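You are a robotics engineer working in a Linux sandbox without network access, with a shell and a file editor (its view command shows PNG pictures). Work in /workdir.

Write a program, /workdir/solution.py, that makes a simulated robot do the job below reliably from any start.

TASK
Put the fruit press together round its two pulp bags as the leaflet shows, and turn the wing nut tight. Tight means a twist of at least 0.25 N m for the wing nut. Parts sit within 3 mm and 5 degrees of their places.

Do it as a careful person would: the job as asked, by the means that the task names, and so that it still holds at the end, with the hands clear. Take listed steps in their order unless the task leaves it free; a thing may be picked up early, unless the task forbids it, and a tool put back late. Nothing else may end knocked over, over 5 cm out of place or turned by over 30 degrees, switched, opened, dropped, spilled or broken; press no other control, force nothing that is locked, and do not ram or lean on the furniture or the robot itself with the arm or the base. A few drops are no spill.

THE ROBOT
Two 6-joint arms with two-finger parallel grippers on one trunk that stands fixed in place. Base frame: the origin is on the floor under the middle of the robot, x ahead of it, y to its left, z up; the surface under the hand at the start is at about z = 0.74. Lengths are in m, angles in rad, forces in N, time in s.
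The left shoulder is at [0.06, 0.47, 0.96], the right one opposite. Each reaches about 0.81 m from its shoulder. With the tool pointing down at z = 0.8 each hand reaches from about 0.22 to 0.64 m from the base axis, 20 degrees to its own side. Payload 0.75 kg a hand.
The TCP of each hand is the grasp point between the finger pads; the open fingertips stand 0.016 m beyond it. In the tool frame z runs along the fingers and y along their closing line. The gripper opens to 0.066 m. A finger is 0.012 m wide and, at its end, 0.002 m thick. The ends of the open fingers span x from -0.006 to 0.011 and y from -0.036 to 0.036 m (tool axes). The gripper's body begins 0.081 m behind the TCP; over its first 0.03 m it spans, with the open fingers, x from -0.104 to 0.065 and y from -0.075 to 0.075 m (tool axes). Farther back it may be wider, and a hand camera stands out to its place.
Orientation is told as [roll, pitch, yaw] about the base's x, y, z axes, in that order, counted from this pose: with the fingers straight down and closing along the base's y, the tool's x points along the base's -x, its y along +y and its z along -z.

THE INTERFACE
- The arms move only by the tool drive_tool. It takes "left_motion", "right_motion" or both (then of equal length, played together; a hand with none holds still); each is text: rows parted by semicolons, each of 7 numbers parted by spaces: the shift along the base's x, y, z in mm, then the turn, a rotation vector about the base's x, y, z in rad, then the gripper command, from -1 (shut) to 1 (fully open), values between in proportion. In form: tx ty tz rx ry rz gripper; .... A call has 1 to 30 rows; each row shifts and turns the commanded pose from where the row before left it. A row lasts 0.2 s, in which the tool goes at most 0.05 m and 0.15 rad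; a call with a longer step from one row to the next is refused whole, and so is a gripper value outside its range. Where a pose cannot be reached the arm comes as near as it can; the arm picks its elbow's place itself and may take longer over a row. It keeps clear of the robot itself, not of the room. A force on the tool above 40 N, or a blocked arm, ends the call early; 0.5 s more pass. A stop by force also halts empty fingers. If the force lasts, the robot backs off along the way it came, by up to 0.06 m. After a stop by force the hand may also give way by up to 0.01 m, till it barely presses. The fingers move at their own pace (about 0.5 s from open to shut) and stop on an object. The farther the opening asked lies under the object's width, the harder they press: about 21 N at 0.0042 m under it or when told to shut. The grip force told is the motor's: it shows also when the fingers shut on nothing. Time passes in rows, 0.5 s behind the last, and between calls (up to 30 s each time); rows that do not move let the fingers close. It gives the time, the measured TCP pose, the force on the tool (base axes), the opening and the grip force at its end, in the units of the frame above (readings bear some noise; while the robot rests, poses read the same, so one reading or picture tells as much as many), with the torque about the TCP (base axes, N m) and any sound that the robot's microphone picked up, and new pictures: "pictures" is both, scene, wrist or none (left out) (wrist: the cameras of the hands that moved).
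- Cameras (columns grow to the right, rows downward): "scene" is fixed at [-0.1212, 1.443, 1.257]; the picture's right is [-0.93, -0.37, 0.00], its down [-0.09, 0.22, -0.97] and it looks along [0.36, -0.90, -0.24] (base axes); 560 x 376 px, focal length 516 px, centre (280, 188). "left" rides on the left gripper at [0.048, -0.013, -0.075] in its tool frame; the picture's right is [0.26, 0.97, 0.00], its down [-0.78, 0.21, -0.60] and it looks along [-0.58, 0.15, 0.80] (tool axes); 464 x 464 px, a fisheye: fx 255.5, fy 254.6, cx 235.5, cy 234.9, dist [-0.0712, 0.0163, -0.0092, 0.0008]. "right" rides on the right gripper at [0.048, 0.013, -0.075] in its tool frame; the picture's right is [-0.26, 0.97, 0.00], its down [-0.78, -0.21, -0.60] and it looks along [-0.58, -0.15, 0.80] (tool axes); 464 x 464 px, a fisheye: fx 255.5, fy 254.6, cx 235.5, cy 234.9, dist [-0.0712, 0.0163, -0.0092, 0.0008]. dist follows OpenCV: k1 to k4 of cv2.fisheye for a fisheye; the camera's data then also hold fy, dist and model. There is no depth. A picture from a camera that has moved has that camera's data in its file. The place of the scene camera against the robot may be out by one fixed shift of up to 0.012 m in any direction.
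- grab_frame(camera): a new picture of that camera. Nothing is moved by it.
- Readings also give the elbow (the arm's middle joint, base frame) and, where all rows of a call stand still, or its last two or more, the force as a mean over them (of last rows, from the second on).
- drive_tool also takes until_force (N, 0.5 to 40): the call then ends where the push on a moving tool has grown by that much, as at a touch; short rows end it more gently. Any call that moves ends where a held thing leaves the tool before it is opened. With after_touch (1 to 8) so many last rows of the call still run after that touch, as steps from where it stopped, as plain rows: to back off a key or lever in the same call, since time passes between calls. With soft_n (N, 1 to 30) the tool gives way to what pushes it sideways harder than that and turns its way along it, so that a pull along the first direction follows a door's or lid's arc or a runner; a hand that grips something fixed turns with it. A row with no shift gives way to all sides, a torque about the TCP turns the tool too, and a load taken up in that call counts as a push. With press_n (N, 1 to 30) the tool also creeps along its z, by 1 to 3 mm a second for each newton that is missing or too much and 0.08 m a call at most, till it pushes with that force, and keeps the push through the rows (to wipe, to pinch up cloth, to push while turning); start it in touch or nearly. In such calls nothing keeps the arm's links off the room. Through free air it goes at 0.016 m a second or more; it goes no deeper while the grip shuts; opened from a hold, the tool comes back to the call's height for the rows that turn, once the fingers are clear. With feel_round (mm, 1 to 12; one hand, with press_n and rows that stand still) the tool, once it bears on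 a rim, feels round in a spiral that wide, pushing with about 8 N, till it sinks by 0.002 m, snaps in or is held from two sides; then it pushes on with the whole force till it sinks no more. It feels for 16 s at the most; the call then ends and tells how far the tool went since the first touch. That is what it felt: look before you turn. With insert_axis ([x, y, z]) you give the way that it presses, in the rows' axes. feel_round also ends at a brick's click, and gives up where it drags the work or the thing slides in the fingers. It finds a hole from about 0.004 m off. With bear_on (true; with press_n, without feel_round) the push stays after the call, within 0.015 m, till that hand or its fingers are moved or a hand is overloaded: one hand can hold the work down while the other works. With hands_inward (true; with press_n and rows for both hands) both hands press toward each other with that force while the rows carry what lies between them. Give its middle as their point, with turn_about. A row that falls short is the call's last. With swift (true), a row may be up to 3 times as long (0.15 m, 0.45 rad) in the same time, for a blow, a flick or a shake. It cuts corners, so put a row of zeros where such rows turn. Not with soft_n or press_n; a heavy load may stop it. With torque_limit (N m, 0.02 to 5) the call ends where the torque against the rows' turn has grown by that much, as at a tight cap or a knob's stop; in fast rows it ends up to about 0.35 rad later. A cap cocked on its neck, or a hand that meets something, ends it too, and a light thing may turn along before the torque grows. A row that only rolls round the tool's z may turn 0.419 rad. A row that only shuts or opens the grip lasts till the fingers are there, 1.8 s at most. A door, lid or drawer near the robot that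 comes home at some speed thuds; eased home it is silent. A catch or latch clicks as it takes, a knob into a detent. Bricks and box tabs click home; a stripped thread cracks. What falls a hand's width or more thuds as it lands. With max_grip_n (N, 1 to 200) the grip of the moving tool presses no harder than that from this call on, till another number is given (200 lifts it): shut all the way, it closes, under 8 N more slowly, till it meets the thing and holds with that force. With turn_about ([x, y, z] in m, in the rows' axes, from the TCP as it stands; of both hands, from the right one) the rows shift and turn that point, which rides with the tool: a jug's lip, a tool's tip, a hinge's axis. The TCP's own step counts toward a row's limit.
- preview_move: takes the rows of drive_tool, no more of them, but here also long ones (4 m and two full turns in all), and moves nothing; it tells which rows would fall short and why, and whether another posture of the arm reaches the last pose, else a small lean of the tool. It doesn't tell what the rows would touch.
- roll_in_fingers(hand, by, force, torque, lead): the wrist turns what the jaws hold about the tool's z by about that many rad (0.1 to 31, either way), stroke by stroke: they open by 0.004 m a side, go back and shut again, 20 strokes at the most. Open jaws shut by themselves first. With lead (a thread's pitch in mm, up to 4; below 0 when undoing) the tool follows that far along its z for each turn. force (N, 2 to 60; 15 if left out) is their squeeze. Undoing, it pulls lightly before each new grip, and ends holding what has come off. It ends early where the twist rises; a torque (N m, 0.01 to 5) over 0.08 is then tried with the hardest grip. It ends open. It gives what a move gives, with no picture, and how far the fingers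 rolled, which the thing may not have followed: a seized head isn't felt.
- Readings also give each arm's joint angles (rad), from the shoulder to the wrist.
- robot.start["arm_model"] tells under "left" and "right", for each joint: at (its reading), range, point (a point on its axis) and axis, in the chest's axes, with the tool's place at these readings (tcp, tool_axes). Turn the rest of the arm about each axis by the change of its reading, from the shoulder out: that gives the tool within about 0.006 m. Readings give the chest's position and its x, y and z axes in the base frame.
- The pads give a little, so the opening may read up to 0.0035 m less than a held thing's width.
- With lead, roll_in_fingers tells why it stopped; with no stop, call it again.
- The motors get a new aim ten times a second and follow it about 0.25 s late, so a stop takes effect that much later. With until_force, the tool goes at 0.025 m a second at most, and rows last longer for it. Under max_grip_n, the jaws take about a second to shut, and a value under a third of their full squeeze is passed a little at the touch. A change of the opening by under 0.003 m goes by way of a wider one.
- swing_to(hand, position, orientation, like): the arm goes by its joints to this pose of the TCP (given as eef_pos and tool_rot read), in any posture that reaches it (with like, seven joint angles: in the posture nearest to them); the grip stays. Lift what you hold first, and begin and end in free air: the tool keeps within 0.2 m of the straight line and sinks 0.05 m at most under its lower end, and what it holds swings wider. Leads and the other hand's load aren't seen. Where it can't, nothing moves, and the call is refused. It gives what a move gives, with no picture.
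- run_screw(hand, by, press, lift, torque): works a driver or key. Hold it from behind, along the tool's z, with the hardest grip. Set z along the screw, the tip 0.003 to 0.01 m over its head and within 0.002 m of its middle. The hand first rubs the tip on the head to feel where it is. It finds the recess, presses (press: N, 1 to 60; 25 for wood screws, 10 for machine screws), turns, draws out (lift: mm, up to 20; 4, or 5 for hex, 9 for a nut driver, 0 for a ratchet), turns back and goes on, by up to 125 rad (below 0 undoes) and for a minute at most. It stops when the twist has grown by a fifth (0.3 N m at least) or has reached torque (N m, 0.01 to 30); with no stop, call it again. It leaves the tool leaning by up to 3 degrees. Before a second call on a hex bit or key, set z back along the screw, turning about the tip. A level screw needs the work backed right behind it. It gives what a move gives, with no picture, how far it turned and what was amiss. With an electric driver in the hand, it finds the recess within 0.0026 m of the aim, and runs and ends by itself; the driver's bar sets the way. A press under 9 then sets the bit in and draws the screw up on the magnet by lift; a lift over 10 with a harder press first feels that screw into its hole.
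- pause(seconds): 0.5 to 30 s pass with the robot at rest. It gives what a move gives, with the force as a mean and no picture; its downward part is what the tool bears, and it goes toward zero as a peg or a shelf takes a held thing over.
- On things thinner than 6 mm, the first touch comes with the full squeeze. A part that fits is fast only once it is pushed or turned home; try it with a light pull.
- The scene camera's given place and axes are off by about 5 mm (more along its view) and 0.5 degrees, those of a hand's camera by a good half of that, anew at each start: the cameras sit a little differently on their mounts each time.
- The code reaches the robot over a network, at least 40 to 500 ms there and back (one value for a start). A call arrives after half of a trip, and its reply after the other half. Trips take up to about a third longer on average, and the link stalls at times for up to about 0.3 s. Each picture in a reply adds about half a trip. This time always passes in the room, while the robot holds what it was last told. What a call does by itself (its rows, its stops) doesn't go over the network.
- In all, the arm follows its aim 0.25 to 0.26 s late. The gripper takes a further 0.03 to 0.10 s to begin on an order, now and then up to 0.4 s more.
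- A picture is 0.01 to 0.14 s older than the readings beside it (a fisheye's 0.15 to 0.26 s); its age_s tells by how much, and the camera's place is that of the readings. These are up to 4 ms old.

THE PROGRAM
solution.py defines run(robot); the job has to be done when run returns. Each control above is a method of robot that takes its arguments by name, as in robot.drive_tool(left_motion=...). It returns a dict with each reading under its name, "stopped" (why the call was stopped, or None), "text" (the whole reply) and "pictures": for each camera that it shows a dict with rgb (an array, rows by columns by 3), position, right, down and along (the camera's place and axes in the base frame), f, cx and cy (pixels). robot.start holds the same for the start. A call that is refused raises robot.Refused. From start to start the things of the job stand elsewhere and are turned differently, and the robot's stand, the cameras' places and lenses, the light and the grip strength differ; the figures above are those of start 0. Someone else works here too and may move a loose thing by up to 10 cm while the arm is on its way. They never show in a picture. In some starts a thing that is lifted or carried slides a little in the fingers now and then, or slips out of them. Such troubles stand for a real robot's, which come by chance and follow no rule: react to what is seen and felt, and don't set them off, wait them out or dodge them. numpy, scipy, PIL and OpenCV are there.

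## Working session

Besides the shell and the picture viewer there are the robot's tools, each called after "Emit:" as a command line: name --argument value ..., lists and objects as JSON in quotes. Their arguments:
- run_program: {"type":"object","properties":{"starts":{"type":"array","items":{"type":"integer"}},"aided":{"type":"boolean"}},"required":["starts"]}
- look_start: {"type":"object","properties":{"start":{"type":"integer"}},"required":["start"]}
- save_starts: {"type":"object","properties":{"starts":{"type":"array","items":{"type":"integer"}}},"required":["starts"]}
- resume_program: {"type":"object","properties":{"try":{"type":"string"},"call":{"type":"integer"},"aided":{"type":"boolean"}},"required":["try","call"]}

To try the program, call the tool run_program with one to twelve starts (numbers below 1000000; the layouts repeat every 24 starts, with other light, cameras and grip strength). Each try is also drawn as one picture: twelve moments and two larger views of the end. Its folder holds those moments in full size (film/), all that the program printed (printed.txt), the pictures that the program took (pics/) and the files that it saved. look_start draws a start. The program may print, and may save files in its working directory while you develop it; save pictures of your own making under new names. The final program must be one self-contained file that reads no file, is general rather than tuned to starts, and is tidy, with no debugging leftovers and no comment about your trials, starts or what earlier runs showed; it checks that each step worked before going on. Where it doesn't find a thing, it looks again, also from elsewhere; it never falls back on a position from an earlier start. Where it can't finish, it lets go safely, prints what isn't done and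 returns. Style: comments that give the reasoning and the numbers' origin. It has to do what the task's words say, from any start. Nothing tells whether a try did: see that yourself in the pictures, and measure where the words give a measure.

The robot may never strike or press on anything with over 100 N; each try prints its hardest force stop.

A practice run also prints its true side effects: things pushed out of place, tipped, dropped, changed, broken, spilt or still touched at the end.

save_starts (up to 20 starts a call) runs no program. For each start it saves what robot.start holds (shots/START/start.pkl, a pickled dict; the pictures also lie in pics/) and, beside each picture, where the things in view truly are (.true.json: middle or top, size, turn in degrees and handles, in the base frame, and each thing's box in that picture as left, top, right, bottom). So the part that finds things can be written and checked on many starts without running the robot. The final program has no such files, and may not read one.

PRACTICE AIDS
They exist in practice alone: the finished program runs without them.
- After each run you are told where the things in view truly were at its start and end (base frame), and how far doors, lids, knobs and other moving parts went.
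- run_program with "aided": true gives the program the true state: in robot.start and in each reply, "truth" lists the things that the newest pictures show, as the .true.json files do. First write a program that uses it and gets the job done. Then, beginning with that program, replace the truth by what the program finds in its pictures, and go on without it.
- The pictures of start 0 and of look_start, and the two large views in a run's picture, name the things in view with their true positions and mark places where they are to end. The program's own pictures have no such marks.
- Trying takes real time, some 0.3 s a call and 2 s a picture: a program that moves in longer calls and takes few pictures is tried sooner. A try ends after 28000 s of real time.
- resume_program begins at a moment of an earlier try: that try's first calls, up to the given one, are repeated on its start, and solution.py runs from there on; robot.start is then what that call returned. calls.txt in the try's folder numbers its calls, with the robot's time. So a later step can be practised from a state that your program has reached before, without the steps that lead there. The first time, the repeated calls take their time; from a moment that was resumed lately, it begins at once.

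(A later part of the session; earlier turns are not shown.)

View /workdir/v/scenes0.png

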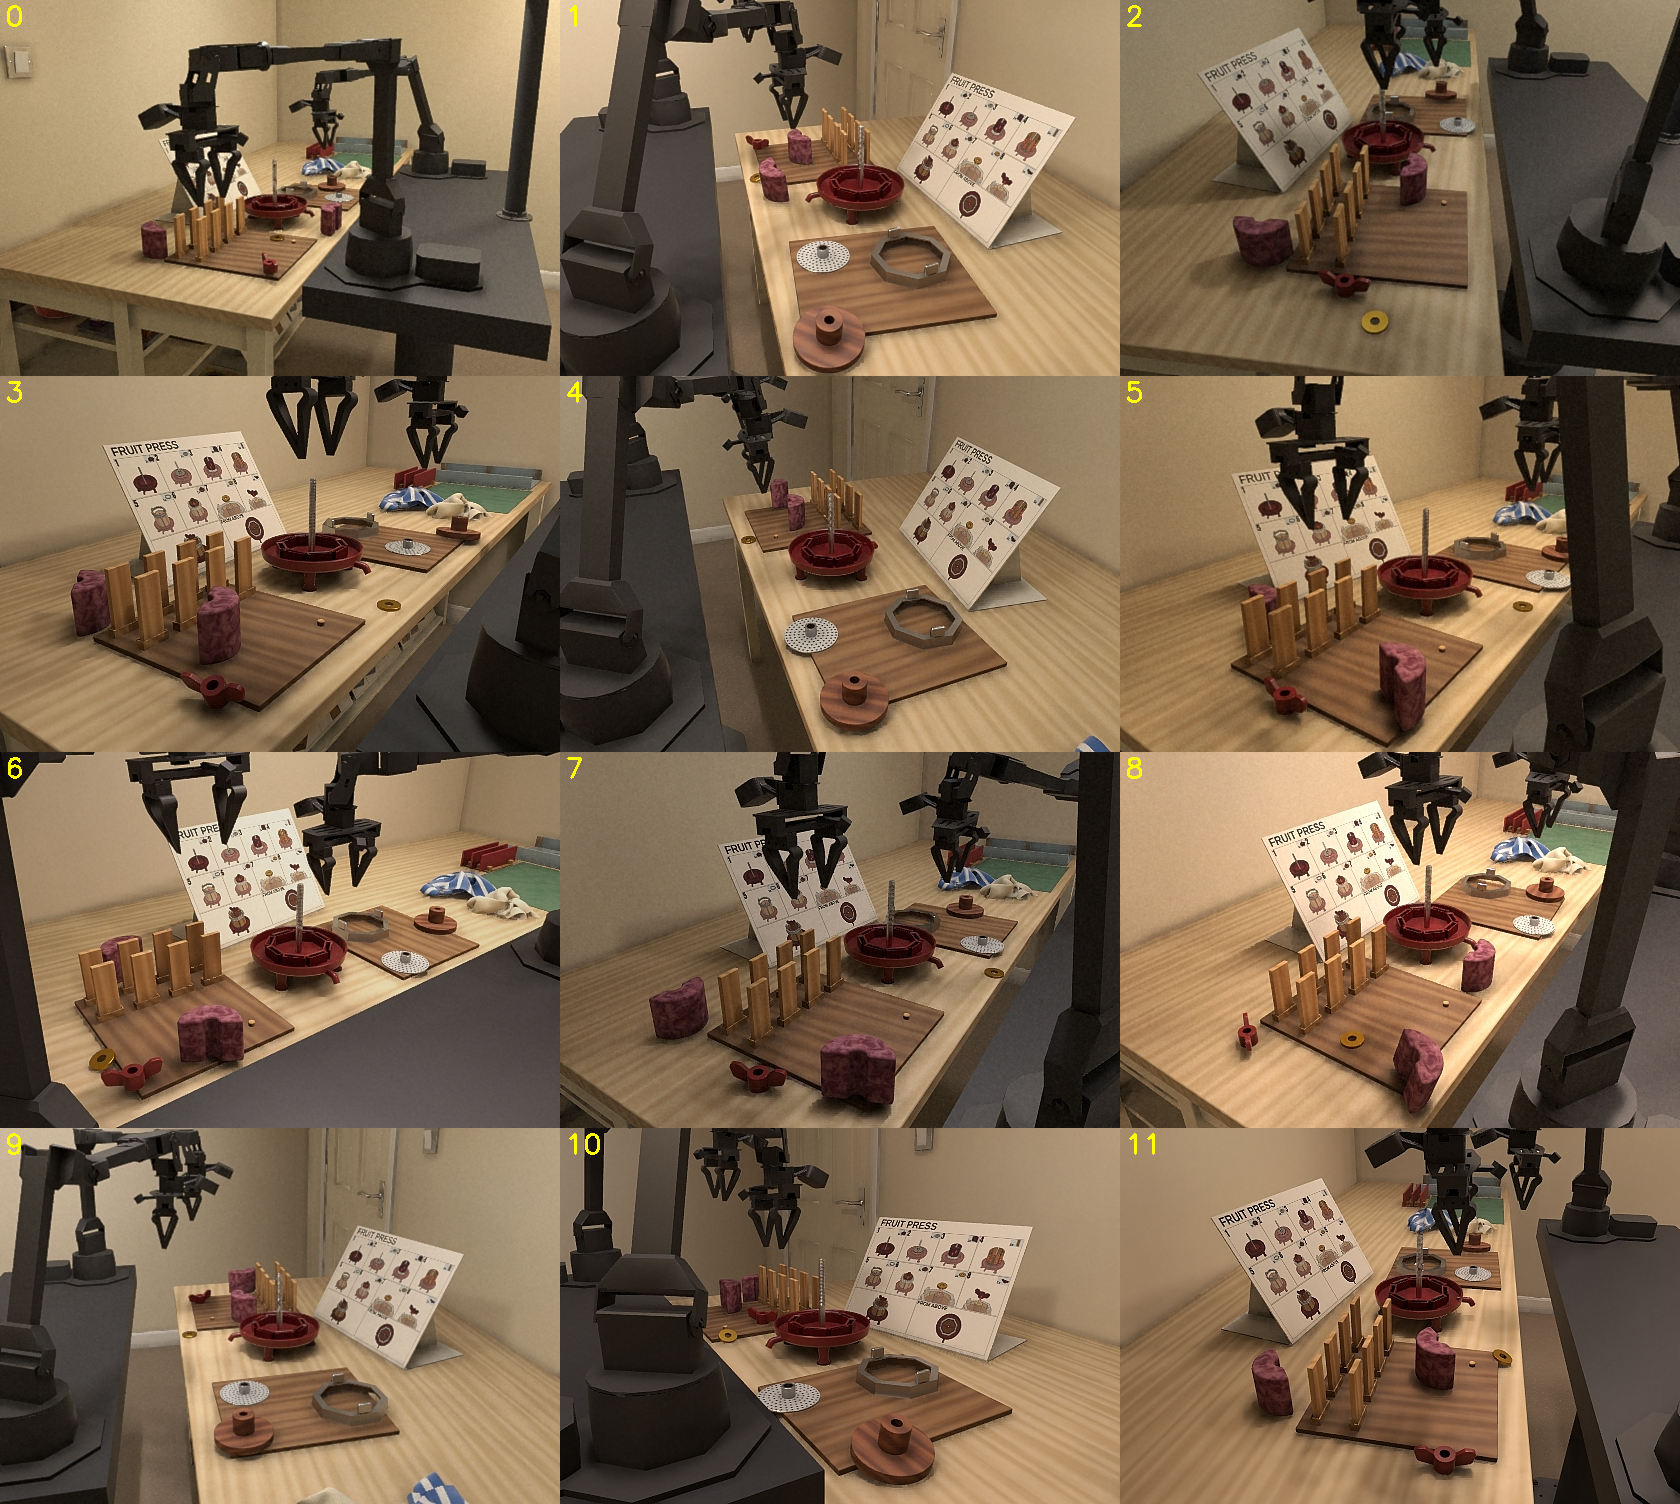

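View /workdir/v/scenes1.png

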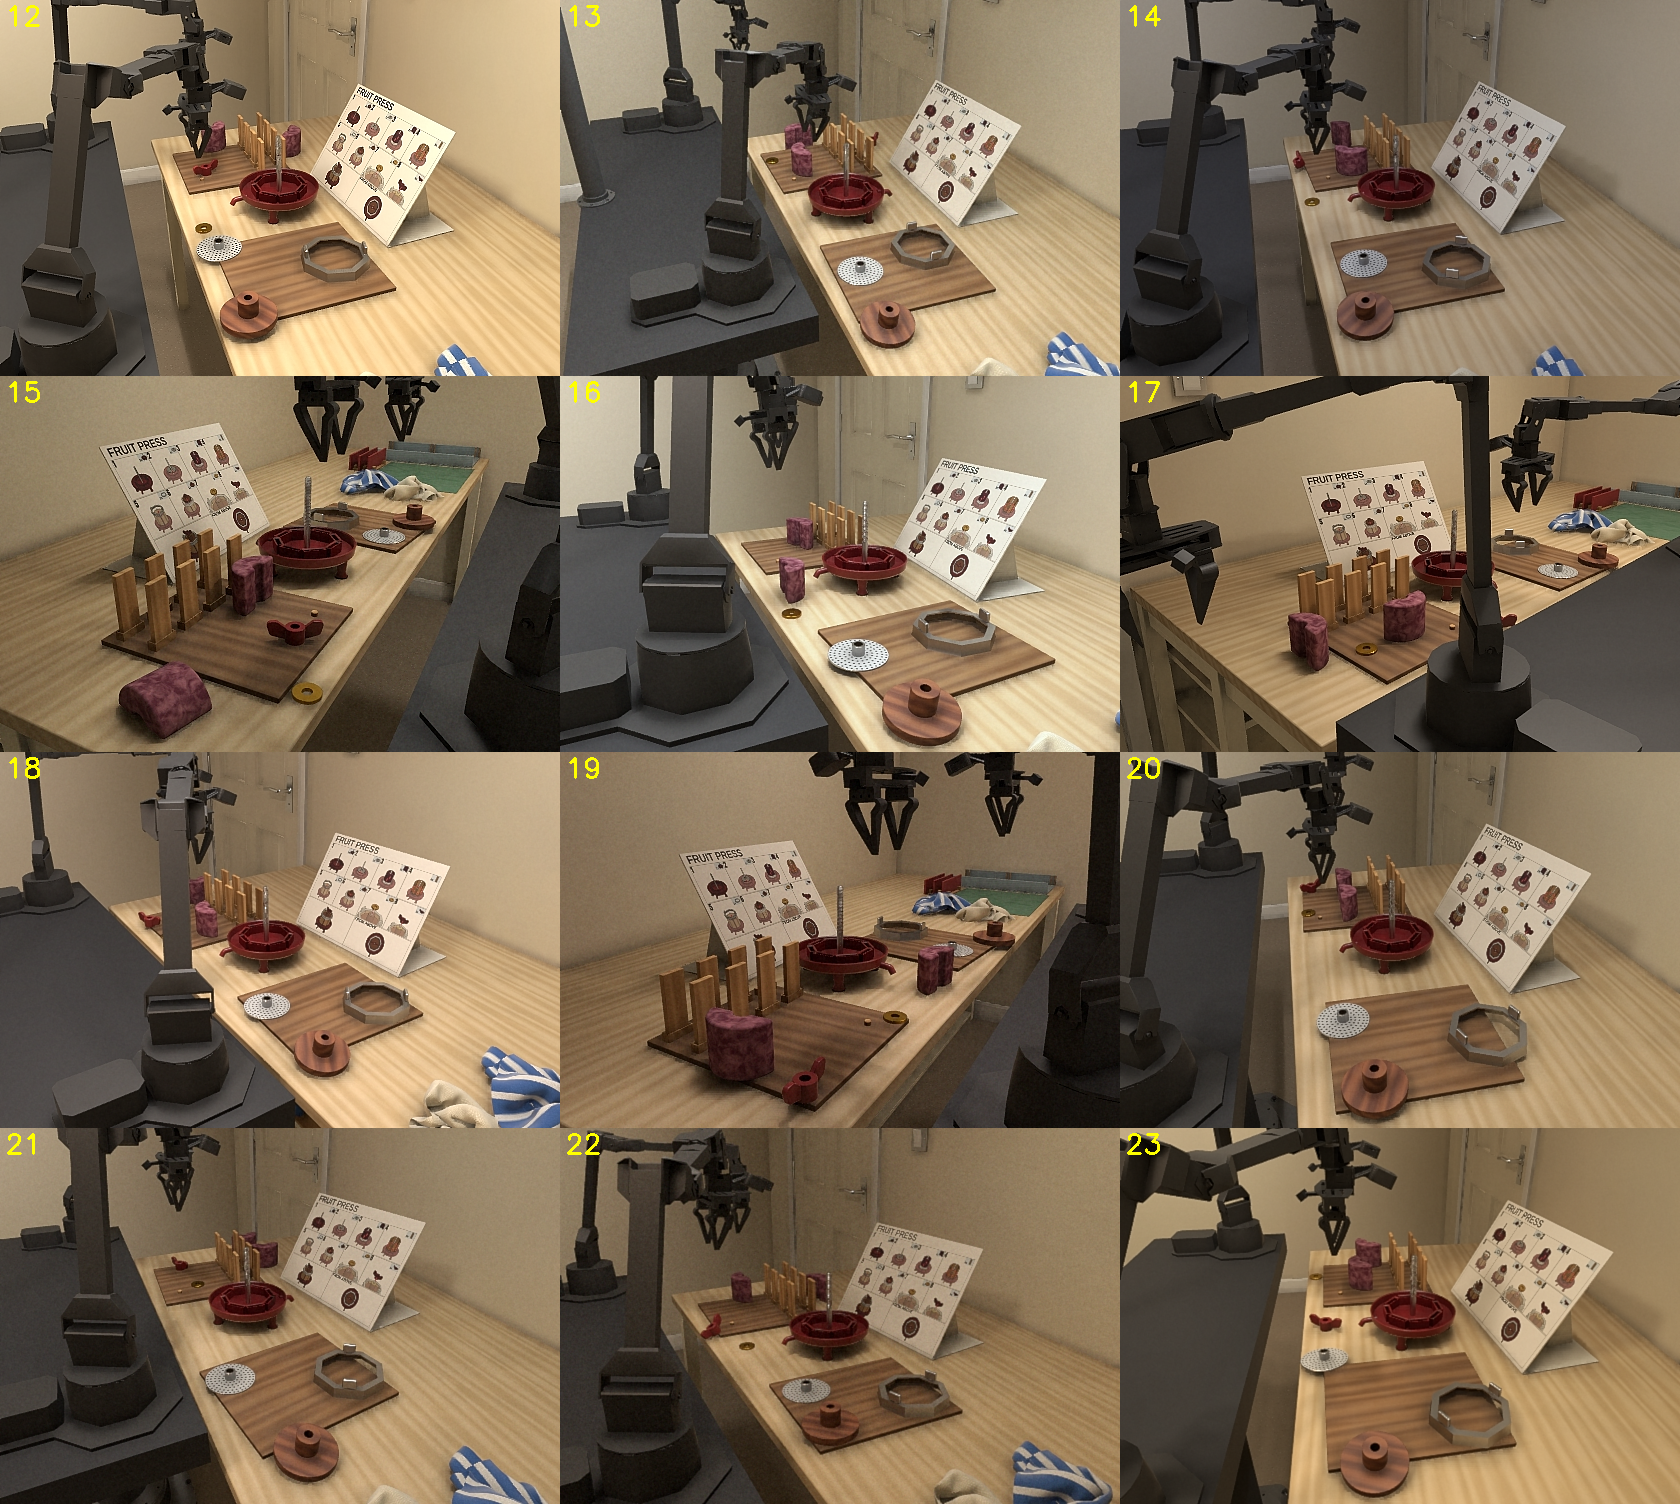

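```bash
cd /workdir; cat > solution.py <<'E'
import numpy as np, pickle, os, sys, time
from scipy.spatial.transform import Rotation as Rot
R0=np.diag([-1.,1,-1])
def Rrpy(r): return Rot.from_euler('xyz',r).as_matrix()@R0
def run(robot):
    print(os.getcwd(), sys.version, os.listdir('.'), os.path.exists('/workdir/dev'), os.cpu_count())
    print([a for a in dir(robot) if not a.startswith('_')])
    st=robot.start; log=[st]
    cmd={h:[np.array(st[h+'_eef_pos']),Rrpy(st[h+'_tool_rot'])] for h in('left','right')}
    def go(h,p,R,g=1,pic='wrist'):
        p0,Ra=cmd[h]; d=np.array(p)-p0; w=Rot.from_matrix(R@Ra.T).as_rotvec()
        n=int(max(np.linalg.norm(d)/0.03,np.linalg.norm(w)/0.12))+1
        row=' '.join('%.3f'%v for v in d*1000/n)+' '+' '.join('%.5f'%v for v in w/n)+' %g'%g
        t=time.time()
        r=robot.drive_tool(**{h+'_motion':';'.join([row]*n+['0 0 0 0 0 0 %g'%g]*2)},pictures=pic)
        cmd[h]=[np.array(p),R]; log.append(r)
        print(h,'cmd',np.round(p,4),'got',r[h+'_eef_pos'],'rot err',np.round(Rot.from_matrix(Rrpy(r[h+'_tool_rot'])@R.T).as_rotvec(),3),'F',r[h+'_force'],r['stopped'],'t',r['t'],'real %.1f'%(time.time()-t))
        return r
    def ori(az,tilt,roll=0): return Rot.from_euler('z',az,degrees=True).as_matrix()@Rot.from_euler('y',-tilt,degrees=True).as_matrix()@R0@Rot.from_euler('z',roll,degrees=True).as_matrix()
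    r=go('right',[0.40,-0.1,1.02],ori(10,20)); print(r['text']); print(r.keys())
    for i in range(2):
        r=go('right',[0.40,-0.1,1.02],ori(10,20),pic='none')
    go('right',[0.55,-0.1,1.02],ori(15,25))
    go('right',[0.60,-0.1,0.97],ori(15,25))
    go('right',[0.62,-0.02,0.98],ori(20,35))
    go('right',[0.62,-0.15,0.92],ori(15,25))
    go('right',[0.62,-0.15,0.92],ori(20,55))
    go('right',[0.55,-0.15,1.0],ori(20,55))
    go('right',[0.48,-0.07,0.99],ori(45,30))
    go('right',[0.48,-0.1,0.88],ori(45,30))
    go('right',[0.48,-0.3,0.88],ori(20,0))
    go('right',[0.36,-0.32,0.85],ori(20,0))
    r=go('right',[0.42,-0.44,0.86],ori(20,0),pic='both')
    print(r.get('truth'))
    pickle.dump(log,open('log.pkl','wb'))
E
```

```text
(no output)
```

Emit:
run_program --starts '[1]' --aided true

```text
start 1: the program ran to its end; ended at 27 s after 14 calls; force stops 0; side effects: none; picture: runs/004_start1/film.png
truly, at the start (base frame, m): press pan middle [0.494, -0.039, 0.84], turned -91.0 degrees; drain screen middle [0.367, -0.238, 0.761], turned 85.0 degrees; pulp bag middle [0.31, 0.062, 0.783], turned 101.0 degrees; pulp bag middle [0.413, 0.255, 0.79], turned 103.0 degrees; stave middle [0.59, 0.368, 0.805], turned -90.0 degrees; stave middle [0.59, 0.296, 0.805], turned -90.0 degrees; stave middle [0.59, 0.224, 0.805], turned -90.0 degrees; stave middle [0.59, 0.152, 0.805], turned -90.0 degrees; stave middle [0.525, 0.368, 0.805], turned -90.0 degrees; stave middle [0.525, 0.296, 0.805], turned -90.0 degrees; stave middle [0.525, 0.224, 0.805], turned -90.0 degrees; stave middle [0.525, 0.152, 0.805], turned -90.0 degrees; basket hoop middle [0.523, -0.304, 0.77], turned 98.0 degrees; pressing plate middle [0.323, -0.454,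 0.774], turned -38.0 degrees; thrust washer middle [0.284, 0.171, 0.748], turned -133.0 degrees; wing nut middle [0.311, 0.386, 0.768], turned 135.0 degrees
truly, at the end (base frame, m): press pan middle [0.494, -0.039, 0.84], turned -91.0 degrees; drain screen middle [0.367, -0.238, 0.761], turned 85.0 degrees; pulp bag middle [0.31, 0.062, 0.783], turned 101.0 degrees; pulp bag middle [0.413, 0.255, 0.79], turned 103.0 degrees; stave middle [0.59, 0.368, 0.805], turned -90.0 degrees; stave middle [0.59, 0.296, 0.805], turned -90.0 degrees; stave middle [0.59, 0.224, 0.805], turned -90.0 degrees; stave middle [0.59, 0.152, 0.805], turned -90.0 degrees; stave middle [0.525, 0.368, 0.805], turned -90.0 degrees; stave middle [0.525, 0.296, 0.805], turned -90.0 degrees; stave middle [0.525, 0.224, 0.805], turned -90.0 degrees; stave middle [0.525, 0.152, 0.805], turned -90.0 degrees; basket hoop middle [0.523, -0.304, 0.77], turned 98.0 degrees; pressing plate middle [0.323, -0.454, 0.774], turned -38.0 degrees; thrust washer middle [0.284, 0.171, 0.748], turned -133.0 degrees; wing nut middle [0.311, 0.386, 0.768], turned 135.0 degrees
1, -2.3, -0.3] None t 22.4 real 2.8
right cmd [ 0.36 -0.32  0.85] got [0.3375, -0.399, 0.8447] rot err [-0.077  0.157 -0.076] F [7.5, 1.1, -1.2] None t 24.5 real 2.4
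right cmd [ 0.42 -0.44  0.86] got [0.3945, -0.5148, 0.8563] rot err [-0.071  0.155 -0.078] F [-5.8, 1.1, 0.7] None t 26.6 real 2.8
[{'name': 'press pan', 'centre': [0.494, -0.039, 0.84], 'size': [0.21, 0.241, 0.2], 'yaw': -91.0, 'tilt': 0, 'foot_top_z': [0.74, 0.94]}, {'name': 'drain screen', 'centre': [0.367, -0.238, 0.761], 'size': [0.105, 0.105, 0.022], 'yaw': 85.0, 'tilt': 0, 'foot_top_z': [0.75, 0.772]}, {'name': 'pulp bag', 'centre': [0.31, 0.062, 0.783], 'size': [0.103, 0.049, 0.08], 'yaw': 101.0, 'tilt': 8, 'foot_top_z': [0.737, 0.83]}, {'name': 'pulp bag', 'centre': [0.413, 0.255, 0.79], 'size': [0.103, 0.049, 0.08], 'yaw': 103.0, 'tilt': 0, 'foot_top_z': [0.75, 0.83]}, {'name': 'stave', 'centre': [0.59, 0.368, 0.805], 'size': [0.04, 0.009, 0.11], 'yaw': -90.0, 'tilt': 0, 'foot_top_z': [0.75, 0.86]}, {'name': 'stave', 'centre': [0.59, 0.296, 0.805], 'size': [0.04, 0.009, 0.11], 'yaw': -90.0, 'tilt': 0, 'foot_top_z': [0.75, 0.86]}, {'name': 'stave', 'centre': [0.59, 0.224, 0.805], 'size': [0.04, 0.009, 0.11], 'yaw': -90.0, 'tilt': 0, 'foot_top_z': [0.75, 0.86]}, {'name': 'stave', 'centre': [0.59, 0.152, 0.805], 'size': [0.04, 0.009, 0.11], 'yaw': -90.0, 'tilt': 0, 'foot_top_z': [0.75, 0.86]}, {'name': 'stave', 'centre': [0.525, 0.368, 0.805], 'size': [0.04, 0.009, 0.11], 'yaw': -90.0, 'tilt': 0, 'foot_top_z': [0.75, 0.86]}, {'name': 'stave', 'centre': [0.525, 0.296, 0.805], 'size': [0.04, 0.009, 0.11], 'yaw': -90.0, 'tilt': 0, 'foot_top_z': [0.75, 0.86]}, {'name': 'stave', 'centre': [0.525, 0.224, 0.805], 'size': [0.04, 0.009, 0.11], 'yaw': -90.0, 'tilt': 0, 'foot_top_z': [0.75, 0.86]}, {'name': 'stave', 'centre': [0.525, 0.152, 0.805], 'size': [0.04, 0.009, 0.11], 'yaw': -90.0, 'tilt': 0, 'foot_top_z': [0.75, 0.86]}, {'name': 'basket hoop', 'centre': [0.523, -0.304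, 0.77], 'size': [0.146, 0.146, 0.041], 'yaw': 98.0, 'tilt': 0, 'foot_top_z': [0.75, 0.791]}, {'name': 'pressing plate', 'centre': [0.323, -0.454, 0.774], 'size': [0.109, 0.109, 0.05], 'yaw': -38.0, 'tilt': 10, 'foot_top_z': [0.736, 0.811]}, {'name': 'thrust washer', 'centre': [0.284, 0.171, 0.748], 'size': [0.042, 0.042, 0.006], 'yaw': -133.0, 'tilt': 16, 'foot_top_z': [0.737, 0.759]}, {'name': 'wing nut', 'centre': [0.311, 0.386, 0.768], 'size': [0.089, 0.032, 0.036], 'yaw': 135.0, 'tilt': 0, 'foot_top_z': [0.75, 0.786]}]
```

```bash
cd /workdir/runs/004_start1; ls . pics film; cut -c1-330 printed.txt; cat calls.txt | cut -c1-200
cat > /workdir/dev/mont.py <<'E'
import sys,cv2,numpy as np,os
# usage: mont.py out cols scale rot180 files...
out,cols,sc,rot=sys.argv[1],int(sys.argv[2]),float(sys.argv[3]),int(sys.argv[4])
ims=[]
for f in sys.argv[5:]:
    im=cv2.imread(f)
    if rot and 'scene' not in f: im=im[::-1,::-1].copy()
    im=cv2.resize(im,None,fx=sc,fy=sc,interpolation=cv2.INTER_CUBIC if sc>1 else cv2.INTER_AREA)
    cv2.putText(im,os.path.basename(f)[:-4],(3,14),0,0.5,(0,255,255),1)
    ims.append(im)
H=max(i.shape[0] for i in ims);W=max(i.shape[1] for i in ims)
ims=[cv2.copyMakeBorder(i,0,H-i.shape[0],0,W-i.shape[1],0) for i in ims]
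while len(ims)%cols: ims.append(ims[0]*0)
cv2.imwrite(out,np.vstack([np.hstack(ims[i:i+cols]) for i in range(0,len(ims),cols)]))
E
python3 /workdir/dev/mont.py /workdir/v/a.png 4 1 1 pics/0*_right.png
```

```text
.:
calls.txt
film
film.png
log.pkl
pics
printed.txt
solution.py

film:
00_0s.png
01_0s.png
02_7s.png
03_7s.png
04_14s.png
05_14s.png
06_20s.png
07_20s.png
08_27s.png
09_27s.png
10_27s.png
11_27s.png

pics:
000_left.json
000_left.png
000_right.json
000_right.png
000_scene.json
000_scene.png
001_right.json
001_right.png
004_right.json
004_right.png
006_right.json
006_right.png
007_right.json
007_right.png
008_right.json
008_right.png
009_right.json
009_right.png
011_right.json
011_right.png
012_right.json
012_right.png
013_right.json
013_right.png
015_right.json
015_right.png
016_right.json
016_right.png
017_right.json
017_right.png
017_scene.json
017_scene.png
/workdir/runs/004_start1 3.13.15 (main, Aug  5 2026, 12:25:43) [GCC 15.3.0] ['.link', 'solution.py', 'printed.txt', 'pics'] True 2
['Refused', 'start']
right cmd [ 0.4  -0.1   1.02] got [0.3993, -0.0961, 1.0145] rot err [-0.003  0.016  0.001] F [7.1, 10.0, 2.8] None t 1.8 real 2.0
t: 1.8
left_eef_pos: [0.2933, 0.2001, 1.1188]
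left_tool_rot: [0.016, 0.014, 0.0]
left_force: [0.0, 1.7, -1.5]
left_mean force: [-1.17, 1.6, -1.62]
left_wrist_torque: [-0.11, -0.04, -0.03]
left_opening: 0.066
left_finger_force: 0.1
left_joint angles: [0.859, 0.024, 0.0, 1.344, 0.0, 1.794, 0.857]
left_elbow: [0.104, 0.4189, 1.2581]
right_eef_pos: [0.3993, -0.0961, 1.0145]
right_tool_rot: [0.0, -0.333, 0.176]
right_force: [7.1, 10.0, 2.8]
right_mean force: [6.42, 9.65, 2.1]
right_wrist_torque: [0.0, 0.09, -0.1]
right_opening: 0.066
right_finger_force: 0.0
right_joint angles: [0.922, 0.337, 0.0, 1.3, -0.236, 1.264, 0.789]
right_elbow: [0.154, -0.3459, 1.2228]
right joints allow a turn about the tool's z of: [2.269, -3.84]
chest position: [0.0001, 0.0, 0.9599]
chest axes: [[1.0, 0.0, 0.0], [0.0, 1.0, 0.0], [0.0, 0.0, 1.0]]
dict_keys(['stopped', 'text', 't', 'left_eef_pos', 'left_tool_rot', 'left_force', 'left_mean force', 'left_wrist_torque', 'left_opening', 'left_finger_force', 'left_joint angles', 'left_elbow', 'right_eef_pos', 'right_tool_rot', 'right_force', 'right_mean force', 'right_wrist_torque', 'right_opening', 'right_finger_force', 'righ
right cmd [ 0.4  -0.1   1.02] got [0.3993, -0.0963, 1.0145] rot err [-0.003  0.016  0.001] F [7.1, 9.7, 1.7] None t 3.1 real 1.3
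right cmd [ 0.4  -0.1   1.02] got [0.3993, -0.0965, 1.0145] rot err [-0.003  0.016  0.003] F [5.2, 10.5, 1.4] None t 4.4 real 1.2
right cmd [ 0.55 -0.1   1.02] got [0.5482, -0.1005, 1.0173] rot err [0.004 0.014 0.004] F [-13.0, -11.5, -5.5] None t 6.7 real 2.8
right cmd [ 0.6  -0.1   0.97] got [0.5975, -0.1002, 0.9667] rot err [0.006 0.014 0.004] F [-7.9, -4.4, -1.1] None t 8.4 real 3.0
right cmd [ 0.62 -0.02  0.98] got [0.5991, -0.0987, 0.9662] rot err [-0.045  0.177 -0.08 ] F [-3.8, -3.4, 0.4] None t 9.3 real 2.0
right cmd [ 0.62 -0.15  0.92] got [0.5976, -0.2277, 0.8974] rot err [-0.044  0.185 -0.085] F [14.6, 8.0, -0.5] None t 11.5 real 3.1
right cmd [ 0.62 -0.15  0.92] got [0.5989, -0.2289, 0.9] rot err [-0.019  0.198 -0.064] F [7.7, 5.2, -3.7] None t 13.6 real 3.7
right cmd [ 0.55 -0.15  1.  ] got [0.532, -0.2284, 0.9844] rot err [-0.021  0.191 -0.066] F [9.3, 3.5, -0.5] None t 15.6 real 3.5
right cmd [ 0.48 -0.07  0.99] got [0.4572, -0.1507, 0.9797] rot err [-0.111  0.143 -0.08 ] F [-7.3, -5.8, -2.3] None t 17.9 real 3.3
right cmd [ 0.48 -0.1   0.88] got [0.4576, -0.1759, 0.8767] rot err [-0.1    0.13  -0.073] F [1.2, 1.2, 3.7] None t 19.8 real 3.2
right cmd [ 0.48 -0.3   0.88] got [0.4539, -0.3776, 0.874] rot err [-0.077  0.158 -0.073] F [-9.1, -2.3, -0.3] None t 22.4 real 2.8
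right cmd [ 0.36 -0.32  0.85] got [0.3375, -0.399, 0.8447] rot err [-0.077  0.157 -0.076] F [7.5, 1.1, -1.2] None t 24.5 real 2.4
right cmd [ 0.42 -0.44  0.86] got [0.3945, -0.5148, 0.8563] rot err [-0.071  0.155 -0.078] F [-5.8, 1.1, 0.7] None t 26.6 real 2.8
[{'name': 'press pan', 'centre': [0.494, -0.039, 0.84], 'size': [0.21, 0.241, 0.2], 'yaw': -91.0, 'tilt': 0, 'foot_top_z': [0.74, 0.94]}, {'name': 'drain screen', 'centre': [0.367, -0.238, 0.761], 'size': [0.105, 0.105, 0.022], 'yaw': 85.0, 'tilt': 0, 'foot_top_z': [0.75, 0.772]}, {'name': 'pulp bag', 'centre': [0.31, 0.062, 0.7
1 1.8 s drive_tool
2 3.1 s drive_tool
3 4.4 s drive_tool
4 6.7 s drive_tool
5 8.4 s drive_tool
6 9.3 s drive_tool
7 11.5 s drive_tool
8 13.6 s drive_tool
9 15.6 s drive_tool
10 17.9 s drive_tool
11 19.8 s drive_tool
12 22.4 s drive_tool
13 24.5 s drive_tool
14 26.6 s drive_tool
```

View /workdir/v/a.png

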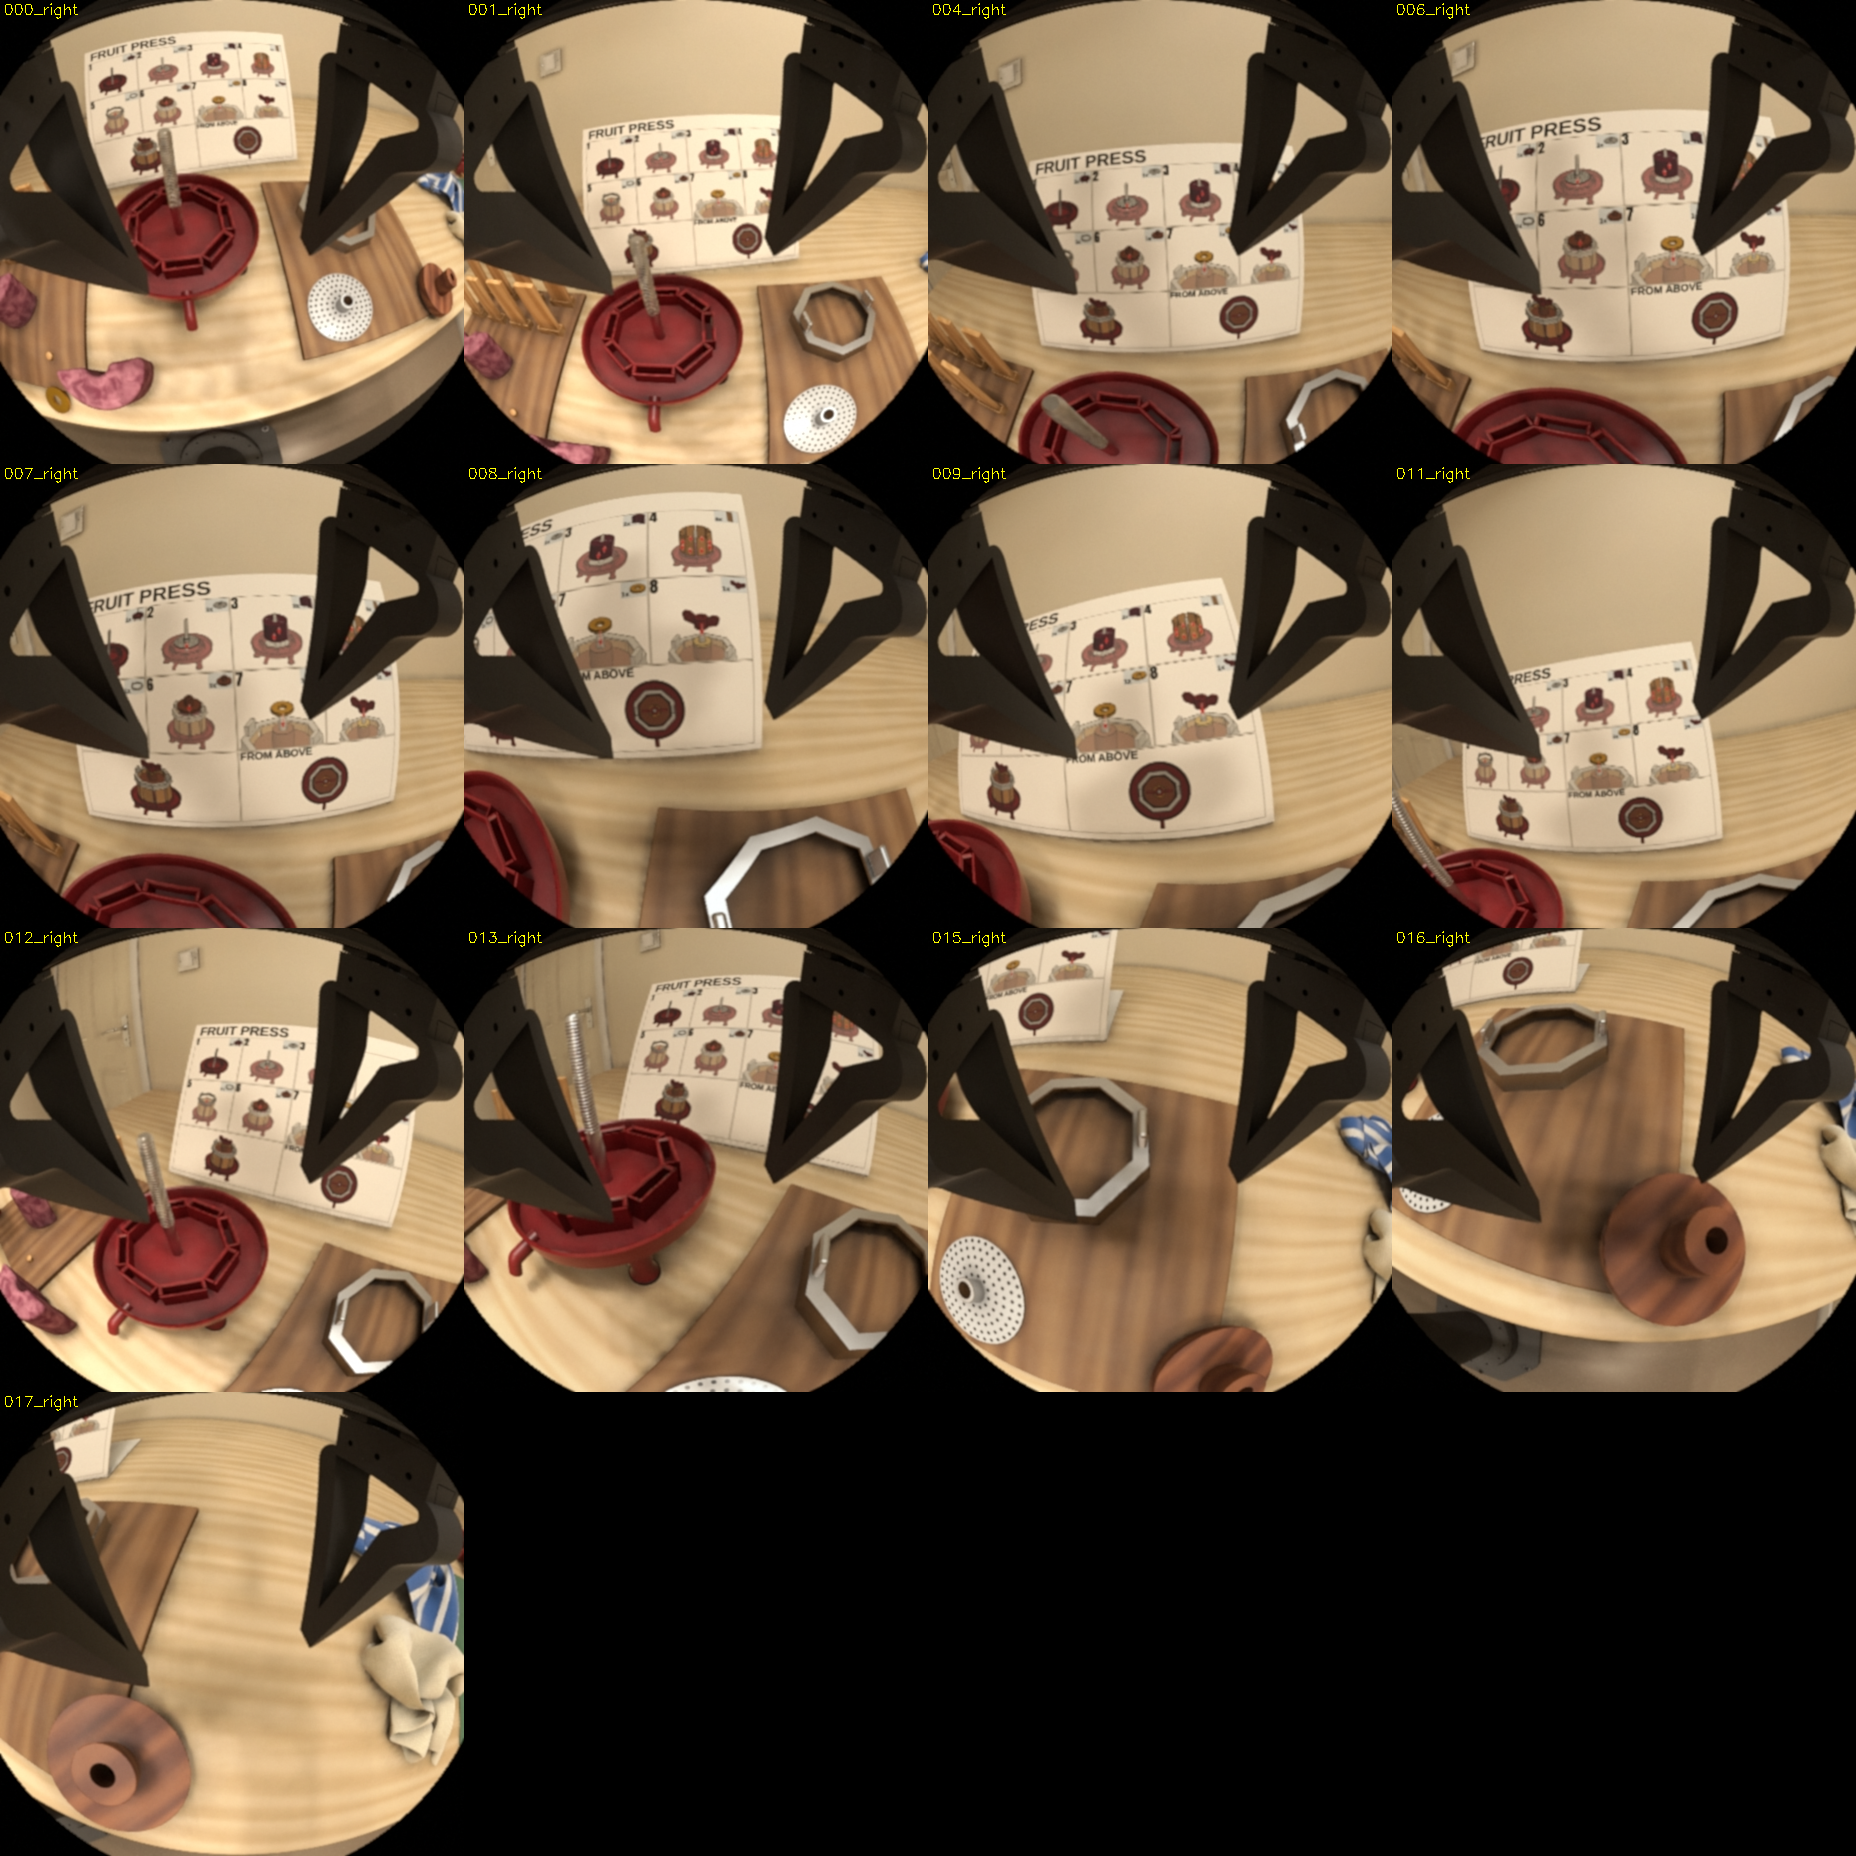

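```bash
cd /workdir/runs/004_start1; python3 - <<'E'
import cv2,numpy as np
a=cv2.imread('pics/006_right.png')[::-1,::-1][110:365,75:405]
b=cv2.imread('pics/008_right.png')[::-1,::-1][25:300,40:300]
a=cv2.resize(a,None,fx=3.2,fy=3.2,interpolation=cv2.INTER_LANCZOS4);b=cv2.resize(b,None,fx=3,fy=3,interpolation=cv2.INTER_LANCZOS4)
H=max(a.shape[0],b.shape[0])
f=lambda i:cv2.copyMakeBorder(i,0,H-i.shape[0],0,0,0)
m=np.hstack([f(a),f(b)]); m=cv2.addWeighted(m,1.8,cv2.GaussianBlur(m,(0,0),4),-0.8,0)
cv2.imwrite('/workdir/v/a.png',m)
E
```

```text
(no output)
```

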